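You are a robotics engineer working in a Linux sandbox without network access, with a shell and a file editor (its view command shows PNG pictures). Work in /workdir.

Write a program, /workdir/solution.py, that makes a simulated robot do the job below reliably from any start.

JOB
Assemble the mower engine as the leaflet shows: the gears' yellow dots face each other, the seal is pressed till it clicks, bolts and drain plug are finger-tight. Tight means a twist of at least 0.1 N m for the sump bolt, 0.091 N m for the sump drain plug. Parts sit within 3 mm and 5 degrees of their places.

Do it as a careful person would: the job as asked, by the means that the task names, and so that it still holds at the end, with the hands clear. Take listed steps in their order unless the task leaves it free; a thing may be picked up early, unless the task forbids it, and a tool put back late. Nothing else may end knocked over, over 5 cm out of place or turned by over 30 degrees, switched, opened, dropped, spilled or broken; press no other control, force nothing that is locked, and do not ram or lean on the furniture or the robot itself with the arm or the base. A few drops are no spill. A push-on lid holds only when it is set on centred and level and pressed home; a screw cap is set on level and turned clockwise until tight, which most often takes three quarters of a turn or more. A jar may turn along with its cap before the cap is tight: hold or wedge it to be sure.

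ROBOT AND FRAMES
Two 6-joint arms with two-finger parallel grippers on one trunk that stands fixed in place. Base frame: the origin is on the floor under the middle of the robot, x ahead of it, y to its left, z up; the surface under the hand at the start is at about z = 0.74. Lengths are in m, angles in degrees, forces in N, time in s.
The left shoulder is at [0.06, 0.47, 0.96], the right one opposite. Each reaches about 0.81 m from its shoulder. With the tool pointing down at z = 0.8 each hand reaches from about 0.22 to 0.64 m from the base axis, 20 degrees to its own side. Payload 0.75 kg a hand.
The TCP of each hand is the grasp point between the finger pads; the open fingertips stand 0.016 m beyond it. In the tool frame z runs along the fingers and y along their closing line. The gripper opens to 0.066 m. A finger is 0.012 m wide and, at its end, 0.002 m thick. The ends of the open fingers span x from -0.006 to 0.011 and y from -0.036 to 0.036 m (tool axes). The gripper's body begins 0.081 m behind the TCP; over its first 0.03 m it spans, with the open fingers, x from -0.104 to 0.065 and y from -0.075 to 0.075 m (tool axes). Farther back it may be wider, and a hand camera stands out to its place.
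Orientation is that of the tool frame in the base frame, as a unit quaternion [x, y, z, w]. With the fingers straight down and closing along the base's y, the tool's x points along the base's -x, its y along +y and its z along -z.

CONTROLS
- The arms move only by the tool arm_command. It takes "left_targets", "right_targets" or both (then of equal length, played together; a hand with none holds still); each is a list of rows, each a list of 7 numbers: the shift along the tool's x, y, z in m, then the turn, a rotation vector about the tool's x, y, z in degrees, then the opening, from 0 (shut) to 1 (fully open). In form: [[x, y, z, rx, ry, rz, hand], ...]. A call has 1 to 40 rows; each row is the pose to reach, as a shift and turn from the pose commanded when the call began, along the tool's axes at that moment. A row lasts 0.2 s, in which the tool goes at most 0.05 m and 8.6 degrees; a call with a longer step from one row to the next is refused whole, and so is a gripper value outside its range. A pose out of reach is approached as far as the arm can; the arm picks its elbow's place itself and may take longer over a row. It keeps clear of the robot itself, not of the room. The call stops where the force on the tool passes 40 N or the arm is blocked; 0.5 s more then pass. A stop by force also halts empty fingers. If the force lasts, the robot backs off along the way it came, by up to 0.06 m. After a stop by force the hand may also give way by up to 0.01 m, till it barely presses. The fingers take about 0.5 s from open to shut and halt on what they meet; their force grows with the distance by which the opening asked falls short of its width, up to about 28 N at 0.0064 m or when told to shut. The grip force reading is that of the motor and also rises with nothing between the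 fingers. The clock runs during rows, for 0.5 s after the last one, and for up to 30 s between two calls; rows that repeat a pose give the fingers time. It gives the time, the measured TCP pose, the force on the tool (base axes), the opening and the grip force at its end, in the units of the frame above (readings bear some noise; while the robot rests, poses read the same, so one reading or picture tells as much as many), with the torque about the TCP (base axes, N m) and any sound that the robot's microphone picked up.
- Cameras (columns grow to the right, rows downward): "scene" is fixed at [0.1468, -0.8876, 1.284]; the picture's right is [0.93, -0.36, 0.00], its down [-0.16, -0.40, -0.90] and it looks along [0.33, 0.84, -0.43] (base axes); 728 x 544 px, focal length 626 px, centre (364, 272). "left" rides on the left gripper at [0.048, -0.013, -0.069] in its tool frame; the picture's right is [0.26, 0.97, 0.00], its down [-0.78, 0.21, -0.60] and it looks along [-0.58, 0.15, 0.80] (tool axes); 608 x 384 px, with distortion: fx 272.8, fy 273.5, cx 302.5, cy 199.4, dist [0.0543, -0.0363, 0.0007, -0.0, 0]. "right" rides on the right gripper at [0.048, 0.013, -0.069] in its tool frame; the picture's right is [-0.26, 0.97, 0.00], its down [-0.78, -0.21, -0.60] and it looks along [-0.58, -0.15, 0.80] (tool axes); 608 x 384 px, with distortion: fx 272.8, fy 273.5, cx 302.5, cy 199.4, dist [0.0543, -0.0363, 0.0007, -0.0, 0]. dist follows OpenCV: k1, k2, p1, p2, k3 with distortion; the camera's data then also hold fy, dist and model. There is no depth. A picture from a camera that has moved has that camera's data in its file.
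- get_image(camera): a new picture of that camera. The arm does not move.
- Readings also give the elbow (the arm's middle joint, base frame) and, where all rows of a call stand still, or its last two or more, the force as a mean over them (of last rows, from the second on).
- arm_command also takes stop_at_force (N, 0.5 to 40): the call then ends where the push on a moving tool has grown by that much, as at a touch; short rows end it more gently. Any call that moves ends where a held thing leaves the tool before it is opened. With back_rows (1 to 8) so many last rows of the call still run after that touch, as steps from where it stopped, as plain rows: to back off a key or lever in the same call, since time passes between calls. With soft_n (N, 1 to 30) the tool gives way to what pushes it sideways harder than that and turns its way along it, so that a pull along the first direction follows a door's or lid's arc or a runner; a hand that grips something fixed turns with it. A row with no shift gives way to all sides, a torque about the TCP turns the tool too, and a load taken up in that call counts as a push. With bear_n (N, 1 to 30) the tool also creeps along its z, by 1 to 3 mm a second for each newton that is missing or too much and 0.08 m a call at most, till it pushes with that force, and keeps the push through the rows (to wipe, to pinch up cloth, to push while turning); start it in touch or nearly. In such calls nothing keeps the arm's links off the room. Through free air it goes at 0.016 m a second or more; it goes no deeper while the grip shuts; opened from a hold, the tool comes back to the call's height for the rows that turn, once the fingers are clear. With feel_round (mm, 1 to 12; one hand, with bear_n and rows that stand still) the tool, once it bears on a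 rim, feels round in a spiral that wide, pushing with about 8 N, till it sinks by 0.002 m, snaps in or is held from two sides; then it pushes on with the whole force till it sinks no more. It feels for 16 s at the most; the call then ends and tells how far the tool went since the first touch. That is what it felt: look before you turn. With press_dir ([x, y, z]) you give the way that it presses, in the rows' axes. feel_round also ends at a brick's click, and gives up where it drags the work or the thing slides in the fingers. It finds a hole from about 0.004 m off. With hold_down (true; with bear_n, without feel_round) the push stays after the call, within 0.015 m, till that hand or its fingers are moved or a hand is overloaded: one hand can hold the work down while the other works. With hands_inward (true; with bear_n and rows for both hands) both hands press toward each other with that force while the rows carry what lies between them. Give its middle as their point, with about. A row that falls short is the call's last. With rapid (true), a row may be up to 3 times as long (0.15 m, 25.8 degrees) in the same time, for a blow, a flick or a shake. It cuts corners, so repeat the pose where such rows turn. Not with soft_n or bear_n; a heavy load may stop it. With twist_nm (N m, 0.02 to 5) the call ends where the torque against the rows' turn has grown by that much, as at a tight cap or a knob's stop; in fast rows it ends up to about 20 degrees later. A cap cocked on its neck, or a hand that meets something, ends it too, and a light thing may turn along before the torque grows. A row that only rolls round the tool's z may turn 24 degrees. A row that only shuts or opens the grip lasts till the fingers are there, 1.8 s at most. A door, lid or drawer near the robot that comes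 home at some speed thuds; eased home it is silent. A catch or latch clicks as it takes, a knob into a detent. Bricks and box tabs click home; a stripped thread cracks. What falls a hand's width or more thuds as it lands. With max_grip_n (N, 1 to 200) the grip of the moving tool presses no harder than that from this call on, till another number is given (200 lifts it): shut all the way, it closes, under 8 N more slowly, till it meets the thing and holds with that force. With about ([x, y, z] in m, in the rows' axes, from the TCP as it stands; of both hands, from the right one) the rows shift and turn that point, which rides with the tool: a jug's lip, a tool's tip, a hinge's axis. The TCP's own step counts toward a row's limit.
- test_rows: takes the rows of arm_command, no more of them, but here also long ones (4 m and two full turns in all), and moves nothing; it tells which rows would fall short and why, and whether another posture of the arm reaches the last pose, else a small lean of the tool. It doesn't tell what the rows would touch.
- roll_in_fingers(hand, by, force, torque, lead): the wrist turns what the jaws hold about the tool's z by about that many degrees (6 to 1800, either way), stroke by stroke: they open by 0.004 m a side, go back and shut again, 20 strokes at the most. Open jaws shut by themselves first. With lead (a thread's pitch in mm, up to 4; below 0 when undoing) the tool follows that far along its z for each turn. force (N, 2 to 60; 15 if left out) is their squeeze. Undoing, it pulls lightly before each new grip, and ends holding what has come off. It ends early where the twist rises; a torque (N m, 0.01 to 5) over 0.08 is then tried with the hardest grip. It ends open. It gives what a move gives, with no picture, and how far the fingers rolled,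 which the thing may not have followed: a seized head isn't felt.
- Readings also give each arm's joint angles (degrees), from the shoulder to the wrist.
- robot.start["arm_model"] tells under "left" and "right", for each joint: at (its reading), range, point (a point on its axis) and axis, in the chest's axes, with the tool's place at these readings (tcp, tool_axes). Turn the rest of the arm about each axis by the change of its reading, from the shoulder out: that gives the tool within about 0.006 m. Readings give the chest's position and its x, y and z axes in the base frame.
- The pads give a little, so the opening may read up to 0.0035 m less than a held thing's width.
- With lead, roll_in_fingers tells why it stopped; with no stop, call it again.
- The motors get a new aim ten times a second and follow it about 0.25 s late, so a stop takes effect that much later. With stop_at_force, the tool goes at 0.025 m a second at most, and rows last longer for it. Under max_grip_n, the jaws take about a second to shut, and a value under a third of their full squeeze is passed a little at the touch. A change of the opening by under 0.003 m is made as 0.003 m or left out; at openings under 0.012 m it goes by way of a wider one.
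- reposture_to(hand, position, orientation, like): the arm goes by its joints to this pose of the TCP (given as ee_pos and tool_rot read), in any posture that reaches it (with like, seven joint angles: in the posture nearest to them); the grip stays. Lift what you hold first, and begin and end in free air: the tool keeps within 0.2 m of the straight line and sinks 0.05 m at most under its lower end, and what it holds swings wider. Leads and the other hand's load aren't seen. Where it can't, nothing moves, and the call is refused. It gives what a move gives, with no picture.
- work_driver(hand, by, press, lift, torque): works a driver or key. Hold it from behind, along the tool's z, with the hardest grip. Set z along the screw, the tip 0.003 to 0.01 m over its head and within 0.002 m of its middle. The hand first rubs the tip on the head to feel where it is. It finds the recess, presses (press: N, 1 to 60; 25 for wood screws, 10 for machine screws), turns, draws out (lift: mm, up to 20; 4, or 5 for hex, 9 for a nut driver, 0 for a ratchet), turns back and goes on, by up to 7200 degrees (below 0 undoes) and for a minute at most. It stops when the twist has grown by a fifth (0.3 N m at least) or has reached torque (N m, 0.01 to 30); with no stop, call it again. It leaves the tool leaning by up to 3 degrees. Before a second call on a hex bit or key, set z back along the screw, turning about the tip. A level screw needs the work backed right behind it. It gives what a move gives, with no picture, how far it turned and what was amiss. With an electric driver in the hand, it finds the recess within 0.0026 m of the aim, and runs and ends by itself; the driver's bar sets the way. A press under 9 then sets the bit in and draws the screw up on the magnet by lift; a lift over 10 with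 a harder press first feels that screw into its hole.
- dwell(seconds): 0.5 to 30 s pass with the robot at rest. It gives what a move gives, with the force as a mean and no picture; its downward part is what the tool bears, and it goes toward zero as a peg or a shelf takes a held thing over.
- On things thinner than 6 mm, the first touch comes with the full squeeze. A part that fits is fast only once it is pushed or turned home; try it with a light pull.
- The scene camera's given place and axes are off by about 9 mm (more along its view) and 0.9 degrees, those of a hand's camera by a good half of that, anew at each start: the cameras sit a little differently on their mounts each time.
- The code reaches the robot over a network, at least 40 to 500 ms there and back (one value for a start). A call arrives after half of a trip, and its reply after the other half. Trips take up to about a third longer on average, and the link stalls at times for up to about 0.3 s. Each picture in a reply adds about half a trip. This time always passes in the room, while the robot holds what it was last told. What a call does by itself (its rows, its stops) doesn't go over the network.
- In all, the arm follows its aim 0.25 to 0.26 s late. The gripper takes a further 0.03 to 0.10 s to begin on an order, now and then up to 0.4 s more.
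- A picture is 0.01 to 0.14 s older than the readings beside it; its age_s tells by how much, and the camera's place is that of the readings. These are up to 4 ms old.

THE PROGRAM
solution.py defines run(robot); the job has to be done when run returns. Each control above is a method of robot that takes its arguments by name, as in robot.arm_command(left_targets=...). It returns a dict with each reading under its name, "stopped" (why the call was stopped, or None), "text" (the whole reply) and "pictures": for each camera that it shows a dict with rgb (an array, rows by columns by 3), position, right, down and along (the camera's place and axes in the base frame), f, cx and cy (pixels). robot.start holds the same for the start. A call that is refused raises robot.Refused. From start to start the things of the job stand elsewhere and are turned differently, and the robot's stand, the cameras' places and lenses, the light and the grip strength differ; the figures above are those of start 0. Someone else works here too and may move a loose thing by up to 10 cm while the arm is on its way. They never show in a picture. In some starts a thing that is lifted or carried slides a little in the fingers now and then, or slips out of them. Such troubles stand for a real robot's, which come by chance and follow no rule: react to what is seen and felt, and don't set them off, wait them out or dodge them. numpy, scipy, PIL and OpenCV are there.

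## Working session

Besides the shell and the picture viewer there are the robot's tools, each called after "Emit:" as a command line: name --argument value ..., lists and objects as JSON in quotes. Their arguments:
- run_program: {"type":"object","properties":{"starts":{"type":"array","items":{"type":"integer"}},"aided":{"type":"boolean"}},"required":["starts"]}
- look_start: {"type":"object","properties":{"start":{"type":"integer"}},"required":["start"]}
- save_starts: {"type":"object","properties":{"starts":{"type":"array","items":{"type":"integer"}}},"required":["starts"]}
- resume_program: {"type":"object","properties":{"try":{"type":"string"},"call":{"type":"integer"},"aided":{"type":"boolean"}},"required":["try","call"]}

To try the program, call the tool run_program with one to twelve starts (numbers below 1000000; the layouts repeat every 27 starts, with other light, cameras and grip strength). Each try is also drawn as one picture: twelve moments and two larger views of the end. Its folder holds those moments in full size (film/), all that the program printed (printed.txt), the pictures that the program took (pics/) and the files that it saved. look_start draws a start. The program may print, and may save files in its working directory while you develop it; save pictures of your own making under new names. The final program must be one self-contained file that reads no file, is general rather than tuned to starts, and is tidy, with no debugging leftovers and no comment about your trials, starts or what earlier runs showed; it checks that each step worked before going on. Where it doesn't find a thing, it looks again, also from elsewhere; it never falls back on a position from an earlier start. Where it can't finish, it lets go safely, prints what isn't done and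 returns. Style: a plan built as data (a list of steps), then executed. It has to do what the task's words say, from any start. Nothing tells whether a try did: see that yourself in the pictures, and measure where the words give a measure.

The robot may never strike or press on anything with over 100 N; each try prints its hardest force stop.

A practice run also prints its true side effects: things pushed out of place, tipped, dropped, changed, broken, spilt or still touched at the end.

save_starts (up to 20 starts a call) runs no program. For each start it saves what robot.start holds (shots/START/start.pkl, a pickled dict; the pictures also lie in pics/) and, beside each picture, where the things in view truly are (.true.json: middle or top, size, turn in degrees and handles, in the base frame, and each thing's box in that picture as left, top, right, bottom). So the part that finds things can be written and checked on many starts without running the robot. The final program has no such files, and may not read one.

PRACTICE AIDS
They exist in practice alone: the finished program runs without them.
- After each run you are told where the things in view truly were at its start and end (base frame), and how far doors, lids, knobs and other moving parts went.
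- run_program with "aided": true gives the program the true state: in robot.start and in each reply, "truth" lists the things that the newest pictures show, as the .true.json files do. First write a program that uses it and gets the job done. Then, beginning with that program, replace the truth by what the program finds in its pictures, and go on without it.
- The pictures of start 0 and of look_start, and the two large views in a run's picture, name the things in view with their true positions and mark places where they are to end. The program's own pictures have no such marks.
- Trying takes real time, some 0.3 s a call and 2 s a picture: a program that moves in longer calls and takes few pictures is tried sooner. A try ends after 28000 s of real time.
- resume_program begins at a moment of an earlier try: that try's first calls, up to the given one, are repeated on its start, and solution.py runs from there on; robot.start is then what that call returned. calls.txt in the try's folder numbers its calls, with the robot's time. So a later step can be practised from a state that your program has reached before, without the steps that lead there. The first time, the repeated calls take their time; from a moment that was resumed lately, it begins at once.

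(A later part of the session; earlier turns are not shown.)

```bash
cd /workdir; cat /tmp/f1.txt | tail -40; wc -l dev/src/*.py
```

```text
== start 33
  t59 22 bench 0.600 x 1.000
== start 40
  t60 22 bench 0.600 x 1.000
== start 29
leaflet       0.82(0.95 0.21) z1 l0   | 0.75(0.73 0.30) z-0 l0 
dowel         1.13(0.91 0.39) z5 l1 ?(0.63,0.14)  0.89(0.58 0.94) z0 l0   | 0.84(0.55 0.97) z0 l0 
  t61 22 bench 0.600 x 1.000
== start 42
seal          0.85(0.73 0.93) z-0 l0   | 0.45(0.41 0.93) z12 l2 ?(0.31,0.12)
governor gear 0.71(0.32 0.96) z-0 l0   | 0.42(0.30 0.26) z5 l1 ?(0.60,0.01)
bolt          0.94(0.55 0.84) z-0 l81   0.93(0.54 0.83) z-0 l82   0.85(0.49 0.88) z1 l85   0.79(0.46 0.79) z-0 l82   | 0.56(0.32 0.49) z4 l79 
  t66 22 bench 0.600 x 1.000
== start 47
  t57 22 bench 0.600 x 1.000
== start 49
governor gear 0.84(0.38 0.96) z-0 l0   | 0.53(0.25 0.73) z9 l2 ?(0.31,-0.00)
  t61 22 bench 0.600 x 1.000
== start 52
gasket        1.00(0.89 0.94) z13 l0   | 0.63(0.54 0.74) z0 l0 ?(0.43,0.10)
  t58 22 bench 0.600 x 1.000
== start 32
camshaft      0.85(0.47 0.94) z-0 l0   | 0.43(0.25 0.95) z16 l125 ?(0.39,-0.08)
timing gear   0.84(0.46 0.89) z0 l0   | 0.31(0.24 0.72) z-0 l0 ?(0.36,-0.39)
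seal          0.84(0.73 0.73) z0 l0   | 0.45(0.41 0.85) z12 l1 ?(0.59,-0.14)
governor gear 0.81(0.37 0.76) z0 l0   | 0.53(0.24 0.55) z0 l0 ?(0.43,-0.21)
plug          0.65(0.38 0.79) z-2 l53   | 0.37(0.22 0.87) z11 l104 ?(0.47,-0.52)
dowel         1.01(0.66 0.96) z0 l0   0.90(0.62 0.96) z4 l3 
  t108 22 bench 0.600 x 1.000
== start 0
  t59 22 bench 0.600 x 1.000
== start 14
camshaft      0.96(0.55 0.96) z5 l0 
governor gear 0.63(0.28 0.57) z0 l0   | 0.50(0.26 0.39) z-0 l0 ?(0.28,-0.07)
  t61 22 bench 0.600 x 1.000
   206 dev/src/a_base.py
   189 dev/src/b_camera.py
   287 dev/src/c_arm.py
    16 dev/src/d_survey.py
   266 dev/src/e_shapes.py
   185 dev/src/f_fit.py
   296 dev/src/g_find.py
   161 dev/src/h_room.py
   100 dev/src/i_plan.py
   581 dev/src/j_shop.py
  2287 total
```

```bash
cd /workdir; sed -n 1,300p dev/src/j_shop.py
```

```text
# ---------------------------------------------------------------------------- the work

PAD, TIP = np.array([4, 0, 13]) * MM, np.array([4, 0, 15]) * MM
SEEN, PLAIN, FLUSH = 0.62, 0.85, 2 * MM


def slacks(sideways, height, tilt, spin):
    """Weights for a nudge, from how much is allowed in mm and degrees."""
    return np.diag(1 / np.r_[np.array([sideways, sideways, height]) * MM, np.array([tilt, tilt, spin]) * DEG])


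class Load:
    """A thing in the fingers."""

    def __init__(self, arm, thing, hold, grip):
        self.arm, self.thing, self.hold, self.origin = arm, thing, hold, thing.T
        self.score = self.usual = 1.2
        inside = inverse(arm.tool) @ thing.T
        pinched = carry(inside, carry(grip, PAD))
        if not hold.roll:
            inside = turned(inside, righting(inside[:3, 2], unit(inside[:3, 2] * [1, 0, 1])), pinched)
        if thing.kind in THREADED:
            inside = spun(inside, wrap(bearing(inside[1, :2]) - 90 * DEG, 60 * DEG))
        self.inside = shifted(inside, [0, -pinched[1], 0])

    @property
    def T(self):
        return self.arm.tool @ self.inside

    @property
    def grip(self):
        return inverse(self.inside)

    @property
    def lost(self):
        return self.score < 0.5 or self.arm.width < (0.75 * self.hold.width - 1.5) * MM

    def tool_for(self, T):
        return T @ self.grip

    def measure(self, others, doubt=0.93):
        """Looks how the thing lies in the fingers; under this share of its usual score, also whether it has slid or swung."""
        view = self.arm.look()
        axes, pinch, own = view.tool[:3, :3], carry(view.tool, PAD), self.T[:3, 2]

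        def merit(fit):
            """The farther off a fit is, the better it has to be."""
            moved = norm(self.thing.at(fit[1]).points(50) - self.thing.at(self.T).points(50)).mean()
            return fit[0] - min(moved / (16 * MM), 0.27)

        def drawn(T):
            thing, lever = self.thing.at(T), T[:3, 3] - pinch
            likely = np.vstack([freedom((0.7, 0.3, 0.7), (2 if thing.kind == 'gasket' else 0.5, 2, 0), axes, lever),
                                np.r_[np.cross(own, lever), own] * DEG])
            thing.T = refine(T, sightings(thing, [view], others, 8 * MM), likely, (5, 3, 2, 1.5, 1.5))
            return rate(thing, sightings(thing, [view], others), others), thing.T

        score, T = drawn(self.T)
        if score < doubt * self.usual:
            sights = sightings(self.thing.at(self.T), [view], others, 25 * MM)
            swings = [axes[:, 1] * a for a in range(-32, 33, 4)]
            if self.thing.kind == 'gasket':
                swings += [axis * a for axis in (own, axes[:, 0]) for a in range(-12, 13, 2)]
            slides = np.array([np.r_[axes @ [x, 0, z], 0, 0, 0] for x in range(-9, 10) for z in range(-10, 11)]) * MM
            guesses = [search([turned(self.T, rot(swing * DEG), pinch)], sights, slides, 1.5 * MM) for swing in swings]
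            fits = [drawn(drawn(guess)[1]) for guess, _ in sorted(guesses, key=lambda guess: -guess[1])[:5]]
            other = max(fits, key=lambda fit: fit[0])  #dev
            note('slid?', score, other[0], gap(self.inside, inverse(view.tool) @ other[1]) / SCALE) if other[0] > score + 0.1 else 0  #dev
            score, T = max([(score, T), *fits], key=merit)
        note('measure', self.thing.kind, gap(self.inside, inverse(view.tool) @ T) / SCALE, score, self.arm.width / MM, view=view, things=[self.thing.at(T), self.thing.at(self.T)])  #dev
        self.score, self.usual = score, max(score, self.usual)
        if score > 0.5:
            self.inside = inverse(view.tool) @ T

    def check(self, others):
        self.measure(others)
        if self.lost:
            raise Trouble('the %s is not in the fingers' % self.thing.kind)


class Shop:
    """The two arms and what is known of the things on the bench."""

    def __init__(self, robot):
        self.robot = robot
        self.arms = [Arm(robot, hand) for hand in ('left', 'right')]
        self.things, self.mounted, self.bench, self.surveys = [], [], None, 0
        self.busy, self.load = None, None

    @property
    def loose(self):
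        return [thing for thing in self.things if thing.kind not in FIXTURES and thing not in self.mounted]

    def others(self, without):
        return [thing for thing in self.things if thing is not without]

    def relief(self, without=None):
        return Relief(self.others(without))

    def place_of(self, step, height):
        for thing in self.things:
            if thing.kind == 'crankcase':
                return thing.T @ pose(np.r_[step.at, height] * MM, rot_z(step.turn))
        raise Trouble('the crankcase is not to be seen')

    # ------------------------------------------------------------------------ getting about

    def move(self, arm, goal, opening=None):
        """Brings an arm to these readings by a way that is clear of everything, and sets the fingers once it is up."""
        load, opening = self.load if self.load and self.load.arm is arm else None, arm.opening if opening is None else opening
        relief, points = self.relief(load and load.thing), hand_points(max(arm.width, opening))
        if load:
            points = np.vstack([points, load.thing.at(load.inside).points(400)])

        def room(way):
            return relief.room(np.array([arm.tool_pose(q) for q in way]), points, 0.6, 12 * MM)

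        def across(i, j, arch):
            t = np.linspace(0, 1, int(np.abs((up[i] - down[j]) * [3, 3, 2, 1, 1, 0.7]).sum() / (5 * DEG)) + 3)[:, None]
            return up[i] + (down[j] - up[i]) * t - np.sin(np.pi * t) * SHOULDER * arch * 5 * DEG

        if arm is not self.busy:
            # A stop of the other arm may have reset this one's commanded pose.
            self.busy, arm.sure = arm, False
        arm.resume()
        if load and arm.strained:
            self.draw_in()
        up, down = arm.ladder(arm.q), arm.ladder(goal)
        rungs = [range(room(ladder).argmax(), len(ladder), 2) for ladder in (up, down)]
        best = -1.0, None
        for choice in sorted(itertools.product(*rungs, (0, 1, 2, 4)), key=lambda c: c[0] + c[1] + 2.5 * c[2]):
            best = max(best, (room(across(*choice)).min(), choice))
            if best[0] > 11 * MM:
                break
        note('move', arm.hand, best) if best[0] < 11 * MM else 0  #dev
        if best[0] < 2 * MM:
            raise Trouble('there is no clear way for the %s arm' % arm.hand)
        i, j, _ = best[1]
        rising, over, sinking = (arm.paced(way, pace) if len(way) > 1 else []
                                 for way, pace in ((up[:i + 1], 0.55), (across(*best[1]), 1.0), (down[j::-1], 0.55)))
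        onward = over + sinking + [goal]
        for path, fingers in [(rising, arm.opening), (onward, opening)] if rising and opening > arm.opening else [(rising + onward, opening)]:
            if not arm.follow(path, opening=fingers):
                raise Trouble('the %s arm was stopped on its way' % arm.hand)

    def draw_in(self):
        """Hauls the load toward the shoulder, high enough to pass over what is in the way."""
        arm, relief = self.load.arm, self.relief(self.load.thing)
        inward, points = unit((arm.chain.shoulder - arm.tool[:3, 3]) * [1, 1, 0]), self.load.thing.at(self.load.inside).points()
        for rise in np.arange(30, 150, 10) * MM:
            way = np.array([shifted(arm.tool, UP * rise + inward * step * MM) for step in range(-10, 120, 10)])
            if relief.room(way, points, 0.6, 12 * MM).min() > 11 * MM:
                break
        arm.haul(shifted(arm.tool, UP * rise))

    def travel(self, arm, T, opening=None):
        """Brings a tool to a pose, with the other arm out of the way."""
        goal = arm.joints_for(T)
        if goal is None:
            raise Trouble('the %s arm does not reach' % arm.hand)
        self.park([other for other in self.arms if other is not arm])
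        self.move(arm, goal, opening)

    def stand_over(self, point, tip, opening, rise, without=None, swing=0.0, shunned=()):
        """Brings a point of a hand over a point, as upright as it reaches; returns the arm and its pose down there."""
        relief, options = self.relief(without), []
        for arm in self.arms:
            outward = bearing(point - arm.chain.shoulder)
            for slant, turn in [(0, turn) for turn in range(-150, 151, 15)] + [(slant, 0) for slant in range(2, 31, 2)]:
                tool = pose(point, tool_axes(outward + turn * DEG, slant * DEG)) @ pose(-tip)
                sweep = np.array([spun(tool, angle) for angle in (-swing, 0, swing)])
                cost = awkwardness(arm, sweep, rise, relief, opening).max() + slant / 4 + abs(turn) / 90
                cost += sum(12 * np.exp(-norm(carry(tool, arm.mount[:3, 3]) - view.eye) / (60 * MM)) for view in shunned)
                options.append((cost + 0.5 * (arm is not self.busy), arm, tool))
        cost, arm, tool = cheapest(options)
        note('stand', arm.hand, cost, float(np.arccos(-tool[2, 2]) / DEG))  #dev
        if not np.isfinite(cost):
            raise Trouble('no hand reaches the engine')
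        self.travel(arm, shifted(tool, UP * rise), opening)
        return arm, tool

    def park(self, arms):
        for arm in sorted(arms, key=lambda arm: -arm.side * arm.tool[1, 3]):
            if np.abs(arm.q - station(arm, *PARK))[:5].max() > 5 * DEG:
                self.move(arm, station(arm, *PARK))

    # ------------------------------------------------------------------------ looking

    def survey(self):
        """Pictures of the whole bench from both hands, each time from other places."""
        aside = np.array([3, 0, 0, 0, 0, 12]) * DEG * (0, 1, -1, 2, -2)[self.surveys % 5]
        views, self.surveys = [], self.surveys + 1
        self.park(self.arms)
        for arm in self.arms:
            for place in SURVEY:
                self.move(arm, np.clip(station(arm, *place) + aside, Chain.LOW, Chain.HIGH), OPEN)
                views.append(arm.look())
            self.park([arm])
        return views

    def get_ready(self):
        views = self.survey()
        while calibrate(self.arms, views) < 20:
            if self.surveys == 3:
                raise Trouble('the grain of the bench does not show')
            views += self.survey()
        for arm in self.arms:
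            find_fingertips(arm, views)
        self.things, self.bench = find_all(views, EVERYTHING, [])
        keep(self, views)  #dev

    def take_stock(self):
        """Looks the bench over again, and seeks the things that are not where they were."""
        views = self.survey()
        for thing in self.loose:
            seen = fit(thing, views, self.things)
            note('stock', thing.kind, thing.middle, seen.score) if seen.score < 0.9 else 0  #dev
            if seen.score > 0.8:
                thing.T = seen.T
            else:
                self.things.remove(thing)
        missing = Counter(EVERYTHING) - Counter(thing.kind for thing in self.things)
        found = find_all(views, list(missing.elements()), self.things, self.bench)[0]
        note('found', *[(t.kind, t.middle / MM, float(lean(t.T) / DEG), t.score) for t in found])  #dev
        self.things += found
        keep(self, views)  #dev

    def recognise(self, arm, thing):
        """Looks whether a thing is still about where it was, and notes more exactly where."""
        view = arm.look()
        seen = fit(thing, [view], self.things, 3 * MM, respin=False)
        if seen.score < 0.85:
            other = fit(thing, [view], self.things, 12 * MM)
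            seen = other if other.score > seen.score + 0.1 else seen
        note('recognise', thing.kind, gap(thing.T, seen.T) / SCALE, seen.score, view=view, things=[seen])  #dev
        if seen.score < SEEN:
            raise Trouble('the %s is not where it was' % thing.kind)
        thing.T = seen.T

    def gauge(self, step, thing):
        """Looks how high a part stands over its seat; from elsewhere too, if that is not plain to see."""
        seat, others, views = self.place_of(step, step.seat), self.others(thing), []
        there = thing.at(spun(seat, bearing((inverse(seat) @ thing.T)[:, 0])))
        ahead = np.array([-0.6, 0, 0.8]) * max(65 * MM, 1.3 * thing.radius)
        for attempt in range(3):
            if attempt or step.kind in BROAD:
                self.stand_over(there.middle, ahead, OPEN, 0.0, shunned=views)
            views.append(self.busy.look())
            seen = fit_on_axis(there, views, others, max(step.release - step.seat, 24) * MM)
            proud = (carry(seen.T, feet(step.kind))[:, 2] - seat[2, 3]).max()
            note('gauge', thing.kind, gap(seat, seen.T) / SCALE, proud / MM, seen.score, view=views[-1], things=[seen])  #dev
            if seen.score > PLAIN and (attempt or not FLUSH < proud < 2 * FLUSH):
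                break
        if seen.score < (0.8 if step.kind in BROAD else SEEN):
            self.mounted.remove(thing)
            raise Trouble('the %s does not show in its place' % step.kind)
        thing.T = seen.T
        return proud

    # ------------------------------------------------------------------------ handling

    def close_on(self, thing, pick):
        """From right above, goes down to a thing and grips it."""
        arm, tool = pick.arm, thing.T @ pick.grip
        near = shifted(tool, UP * np.clip(thing.points()[:, 2].max() - carry(tool, PAD)[2] + 5 * MM, 8 * MM, 22 * MM))
        arm.glide(near)
        arm.settle(near, carry(near, PAD), slacks(1, 1.5, 1.5, 1.5), 5)
        if pick.hold.floor < 0:
            # A thin thing may need the fingertips right on the bench, but they must not drag there.
            arm.poise(tool, carry(tool, PAD), slacks(0.8, 1.2, 1, 1))
            arm.dip(arm.tool[2, 3] - tool[2, 3] + 0.7 * MM)
            note('touch', gap(arm.tool, tool) / SCALE, arm.force)  #dev
            arm.relax()
        else:
            arm.glide(tool, 0.03)
            arm.settle(tool, carry(tool, PAD), slacks(1, 0.7, 1.5, 1.5), 6)
        note('at grip', gap(arm.tool, tool) / SCALE)  #dev
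        self.recognise(arm, thing)
        if norm(carry(thing.T @ pick.grip, PAD) - carry(tool, PAD)) > 4 * MM:
            raise Trouble('the %s has moved under the fingers' % thing.kind)
        if thing.kind in GENTLE:
            arm.pinch(GENTLE[thing.kind])
        else:
            arm.grip(0.0)
        arm.burden = BURDENS.get(thing.kind, 0.0)
        self.load = Load(arm, thing, pick.hold, squared(pick.grip, pick.hold))
        note('shut', arm.width / MM, arm.reply[arm.hand + '_finger_force'], gap(inverse(pick.grip), self.load.inside) / SCALE)  #dev

    def take(self, thing, pick):
        arm, relief = pick.arm, self.relief(thing)
        widths = np.minimum(pick.hold.across * MM + np.array([12, 9, 6]) * MM, OPEN)
        _, opening = cheapest((awkwardness(arm, thing.T @ pick.grip[None], HOVER, relief, w)[0] - w / (8 * MM), w) for w in widths)
        self.travel(arm, shifted(thing.T @ pick.grip, UP * HOVER), opening)
        self.recognise(arm, thing)
        self.close_on(thing, pick)
        if arm.strained:
            self.draw_in()
        else:
```

```bash
cd /workdir; sed -n 301,600p dev/src/j_shop.py
```

```text
            arm.lift(HOVER)
        self.load.check(self.others(thing))

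    def let_go(self, rise):
        load, arm = self.load, self.load.arm
        arm.relax()
        load.thing.T, self.load, arm.burden = load.T, None, 0.0
        arm.grip(min(max(load.hold.across * MM, arm.width) + 5 * MM, OPEN))
        arm.lift(rise)

    def put_down(self, T):
        load, arm = self.load, self.load.arm
        self.travel(arm, shifted(load.tool_for(T), UP * HOVER))
        load.measure(self.others(load.thing))
        arm.glide(shifted(load.tool_for(T), UP * 6 * MM))
        arm.settle(shifted(load.tool_for(T), UP * 6 * MM), T[:3, 3], slacks(1.5, 2, 1, 3), 3)
        arm.glide(shifted(load.tool_for(T), UP * -1 * MM), 0.02, free=False)
        note('down', gap(load.T, T) / SCALE)  #dev
        self.let_go(HOVER)
        load.thing.T = pose([*load.thing.T[:2, 3], T[2, 3]], T[:3, :3])

    def lay_aside(self):
        """Sets the load down on a free place, or else where it came from."""
        load = self.load
        routes = Routes(self, next(step for step in PLAN if step.kind == load.thing.kind), load.thing)
        spot = None if load.thing.kind in BROAD else routes.stopover(load.arm, load.grip, load.hold)[1]
        self.put_down(load.origin if spot is None else spot)

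    def uncover(self, thing):
        """Lays aside what lies on a thing."""
        for other in self.loose:
            resting = other.at(shifted(other.T, -UP * 2 * MM))
            if other.middle[2] > thing.middle[2] + MM and overlap(thing, [resting]) > 0.1:
                self.take(other, Routes(self, next(step for step in PLAN if step.kind == other.kind), other).easiest())
                self.lay_aside()
                self.recognise(self.busy, other)

    def bring(self, routes, detour):
        """Carries the load over its place and returns its pose for letting go; or sets it down for a better grip."""
        load, arm = self.load, self.load.arm
        for _ in range(4):
            grip = load.grip
            cost, goal = routes.seating(arm, grip, load.hold)
            onward, spot = routes.stopover(arm, grip, load.hold) if cost > routes.least + detour else (np.inf, None)
            if onward + detour < cost:
                self.put_down(spot)
                return self.recognise(arm, load.thing)
            if not np.isfinite(cost):
                break
            self.travel(arm, shifted(load.tool_for(goal), UP * routes.rise))
            load.check(self.others(load.thing))
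            if norm(gap(grip, load.grip)[3:]) < 3 * DEG:
                return goal
        raise Trouble('the %s lies badly in the fingers' % load.thing.kind)

    def fetch(self, step):
        """Brings a part for this step over its place; returns its pose for letting go."""
        parts = [thing for thing in self.loose if thing.kind == step.kind]
        if not parts:
            raise Trouble('the %s is not to be seen' % step.kind)
        for thing in parts:
            self.uncover(thing)
        for detour in DETOUR * np.array([1, 4, 8, 100]):
            options = [Routes(self, step, thing) for thing in parts]
            pick, routes = min(((routes.best_pick(detour), routes) for routes in options), key=lambda option: option[0].cost)
            note('pick', step.kind, pick.arm.hand, pick.cost, pick.hold, float(np.arccos(-(routes.thing.T @ pick.grip)[2, 2]) / DEG))  #dev
            if not np.isfinite(pick.cost):
                break
            self.take(routes.thing, pick)
            goal, parts = self.bring(routes, detour), [routes.thing]
            if goal is not None:
                return goal
        raise Trouble('no hand can bring the %s to its place' % step.kind)

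    # ------------------------------------------------------------------------ fitting

    def mount(self, step):
        goal = self.fetch(step)
        Insertion(self, step, goal).run()
        self.mounted.append(self.load.thing)
        self.let_go(max(HOVER, clearance(step, step.release)))

    def screw(self, step, thing, proud):
        """Turns a hexagon clockwise, stroke by stroke, till the wrist twice in a row feels it tight."""
        hold, seat, tip = HOLDS[step.kind][0], self.place_of(step, step.seat), np.array([0, 0, 11 * MM])
        opening = (hold.across + 7) * MM
        arm, home = self.stand_over(carry(seat, UP * (hold.floor + 5.5) * MM), tip, opening, HOVER + proud, thing, 60 * DEG)
        stroke = (120 if home[2, 2] < -np.cos(7 * DEG) else 60) * DEG
        arm.glide(spun(shifted(home, UP * (proud + 14 * MM)), -stroke / 2))
        tight = 0
        for count in range(int(10 * 360 * DEG / stroke)):
            tool = spun(shifted(home, UP * max(proud - THREAD * count * stroke / (360 * DEG), 0)), -stroke / 2)
            if count == 0 or not arm.sure:
                arm.glide(tool, 0.03)
            arm.settle(tool, carry(tool, tip), slacks(1.6, 1.5, 4, 4), 3)
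            before = arm.q[5]  #dev
            tight = 0 if arm.roll(stroke, 0.0, twist_nm=0.15) else tight + 1
            gripped = 0.75 * hold.width < arm.width / MM < hold.across + 1
            note('stroke', count, (arm.q[5] - before) / DEG, arm.width / MM, gap(arm.tool, tool)[:3] / MM, arm.force) if tight or not gripped or count % 8 == 0 else 0  #dev
            if tight:
                arm.grip(opening)
            else:
                arm.roll(-stroke, opening)
            if tight == 2 or not gripped:
                break
        arm.glide(shifted(home, UP * HOVER))
        if tight < 2 or not gripped:
            raise Trouble('the %s does not get tight' % step.kind)

    def touch(self, point, proud, opening, rise, thing):
        """Sets the fingertips on a thing that is so much higher than a point; returns the arm and its pose at the point."""
        arm, tool = self.stand_over(point, TIP, opening, rise, thing)
        # Of slanting fingertips only one corner bears.
        tool = tool @ pose([-5 * MM * np.tanh(np.arccos(min(-tool[2, 2], 1)) / (3 * DEG)), 0, 0])
        arm.settle(shifted(tool, UP * rise), point + UP * rise, slacks(1, 2, 1, 3), 4)
        arm.poise(shifted(tool, UP * proud), point + UP * proud, slacks(0.7, 1.5, 1, 3), 6 * MM)
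        arm.dip(arm.tool[2, 3] - tool[2, 3] - proud + 2 * MM)
        note('touched', gap(tool, arm.tool) / SCALE, arm.force)  #dev
        return arm, tool

    def press(self, step, thing, proud):
        """Presses a part home with the fingertips."""
        top = carry(self.place_of(step, step.seat), UP * thing.shape.high[2])
        rise = max(HOVER, proud + 14 * MM, clearance(step, step.seat + thing.shape.high[2] / MM))
        arm, home = self.touch(top, max(proud, 0), PRESSING[step.kind] * MM, rise, thing)
        arm.shove(shifted(home, -UP * 3 * MM), 26 if step.finish else 14)
        note('pressed', gap(home, arm.tool) / SCALE, arm.force)  #dev
        arm.relax()
        arm.glide(shifted(home, UP * rise))

    def coax(self, step, thing, proud):
        """Slides the gasket about under a fingertip, till an eye that rests on its dowel drops over it."""
        eyes, pins = (carry(T, feet(step.kind)) for T in (thing.T, self.place_of(step, step.seat)))
        k = max((0, 1), key=lambda k: (eyes[k, 2] > pins[k, 2] + proud / 2, -norm((eyes[k] - pins[k])[:2])))
        arm, tool = self.touch(eyes[k] + unit(eyes[1 - k] - eyes[k]) * 8.5 * MM + UP * thing.shape.high[2], 0.0, 0.0, HOVER, thing)
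        way = (pins[k] - eyes[k]) * [1, 1, 0] - UP * 4 * MM
        ring = [way + level(turn) * min(0.6 + turn / 5, 2.5) * MM for turn in np.arange(0, 15, 0.6)]
        arm.follow(arm.readings([shifted(tool, by) for by in [way * t - UP * 4 * MM * (1 - t) for t in eased(8)] + ring]), free=False)
        note('coaxed', k, way / MM, gap(tool, arm.tool) / SCALE, arm.force)  #dev
        arm.glide(shifted(tool, way + UP * HOVER))

    def secure(self, step, thing):
        """Finishes a part that has been set in; says whether it is home, or has to be set in anew."""
        flush = FLUSH * (1.75 if step.kind in (*THREADED, 'gasket') else 1.25)
        proud, remedy = self.gauge(step, thing), step.finish or REMEDIES.get(step.kind)
        for count in range(5 if step.kind == 'gasket' else 2):
            if remedy and (proud > flush or (step.finish and not count)):
                getattr(self, remedy)(step, thing, proud)
                proud = self.gauge(step, thing)
        seat = self.place_of(step, step.seat)
        spin = bearing((inverse(seat) @ thing.T)[:, 0])
        if proud < flush and (abs(spin) < 3 * DEG or step.kind not in KEYED):
            thing.T = spun(seat, spin)
            return True
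        if step.finish:
            raise Trouble('the %s does not go home' % step.kind)
        return False

    # ------------------------------------------------------------------------ the job

    def free_hands(self):
        """Sets down what a hand may still hold."""
        if self.load:
            self.load.measure(self.others(self.load.thing))
            if self.load.arm.width > 2 * MM and not (self.load.lost and self.load.thing.kind in GENTLE):
                self.lay_aside()
        self.load = None
        for arm in self.arms:
            arm.burden = 0.0

    def carry_out(self, number, step):
        troubled = False
        for _ in range(ATTEMPTS):
            try:
                self.free_hands()
                if len(self.mounted) == number:
                    if troubled:
                        self.take_stock()
                    self.mount(step)
                if self.secure(step, self.mounted[number]):
                    return
                note('AGAIN')  #dev
                self.mounted.pop()
                troubled = False
            except Trouble as trouble:
                note('TROUBLE', trouble)  #dev
                print('Trouble: %s.' % trouble)
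                troubled = True
        raise Trouble('the %s could not be fitted' % step.kind)


class Insertion:
    """Leads the load down its axis to the pose for letting go."""

    def __init__(self, shop, step, goal):
        self.load, self.arm, self.others = shop.load, shop.load.arm, shop.others(shop.load.thing)
        self.step, self.goal, self.feet = step, goal, feet(step.kind)
        self.slack = slacks(0.5, 1.2, *((0.5, 0.25) if step.kind in BROAD else (1, 1 if step.kind in KEYED else 4)))

    def part_at(self, height):
        return shifted(self.goal, UP * (height - self.step.release) * MM)

    def tool_at(self, height):
        return self.load.tool_for(self.part_at(height))

    @property
    def height(self):
        return (carry(self.load.T, self.feet)[:, 2].max() - self.goal[2, 3]) / MM + self.step.release

    @property
    def astray(self):
        return norm((carry(self.load.T, self.feet) - carry(self.goal, self.feet))[:, :2]).max() > 3 * MM

    def lower(self, mouth, aside):
        """Aims at a mouth, or so much beside it, and dips the part in."""
        part = shifted(self.part_at(mouth), aside)
        self.arm.poise(self.load.tool_for(part), carry(part, self.feet.mean(0)), self.slack)
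        note('over mouth', gap(self.load.T, part) / SCALE)  #dev
        self.arm.dip((self.height - max(mouth - 8, self.step.release - 2.5)) * MM)
        note('dipped', self.height - mouth, gap(self.load.T, self.part_at(self.height)) / SCALE, self.arm.force)  #dev

    def enters(self, mouth, attempt):
        """Tries a mouth, each time a little elsewhere; says whether the part is in it."""
        arm, step = self.arm, self.step
        if attempt:
            arm.glide(shifted(arm.tool, UP * max(mouth + 5 - self.height, 1) * MM), 0.03)
            if step.kind in SLIM:
                self.load.check(self.others)
        self.lower(mouth, level(attempt * 137.5 * DEG) * np.sqrt(max(attempt - 1, 0)) * 0.6 * MM)
        inside = max(mouth - 4, step.release + 2)
        arm.shove(self.tool_at(inside - 0.5), min(step.force, 14 + 6 * attempt))
        # The edges of a hole are easily taken for those of a slim part in it.
        self.load.measure(self.others, 0.4 if step.kind in SLIM and not self.astray else 0.93)
        return self.height < inside and not self.astray and (step.kind != 'plug' or self.caught())

    def caught(self):
        """The plug has nothing to guide it, so it gets its first turn here; then it has to withstand a light pull."""
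        arm, part = self.arm, self.part_at(self.height - 2.5)
        arm.follow(arm.readings([self.load.tool_for(spun(part, -FIRST_TURN * t)) for t in eased(10)]), free=False)
        before = self.height
        arm.glide(shifted(arm.tool, UP * 6 * MM), 0.02, free=False)
        note('pulled', self.height - before, self.arm.force)  #dev
        return self.height < before + 2

    def run(self):
        arm, step = self.arm, self.step
        if step.kind == 'gasket':
            # It would buckle if it were pushed or pulled on its dowels in the grip.
            arm.glide(self.tool_at(step.mouths[0] + 8))
            self.load.check(self.others)
            return self.lower(step.mouths[0], 0)
        for mouth in step.mouths:
            if not any(self.enters(mouth, attempt) or self.load.lost for attempt in range(8)):
                raise Trouble('the %s does not go in' % step.kind)
            if self.load.lost:
                return
        if self.height > step.release + 1.5 and step.kind != 'plug':
            arm.glide(self.tool_at(step.release - 3 * (step.release == step.seat)), 0.03, free=False)
            if step.release > CRANK_STEP:
                arm.settle(self.tool_at(step.release), self.goal[:3, 3], self.slack, 4)
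            arm.shove(self.tool_at(step.release + 1.5), step.force)
        if step.kind == 'dowel':
            # It keeps the lean that it is left with.
            arm.settle(self.tool_at(self.height), carry(self.tool_at(self.height), PAD), slacks(0.6, 3, 3, 5), 4)
        note('seated', self.height - step.release, gap(self.load.T, self.part_at(self.height)) / SCALE, arm.force)  #dev


def run(robot):
    shop, done = Shop(robot), 0
    try:
        shop.get_ready()
        for number, step in enumerate(PLAN):
            shop.carry_out(number, step)
            done += 1
    except (Trouble, robot.Refused) as trouble:
        print('Stopped, as %s. Not done: %s.' % (trouble, ', '.join(step.kind for step in PLAN[done:])))
    for tidy in (shop.free_hands, lambda: shop.park(shop.arms)):
        try:
            tidy()
        except (Trouble, robot.Refused) as trouble:
            print('The hands may not be clear, as %s.' % trouble)
```

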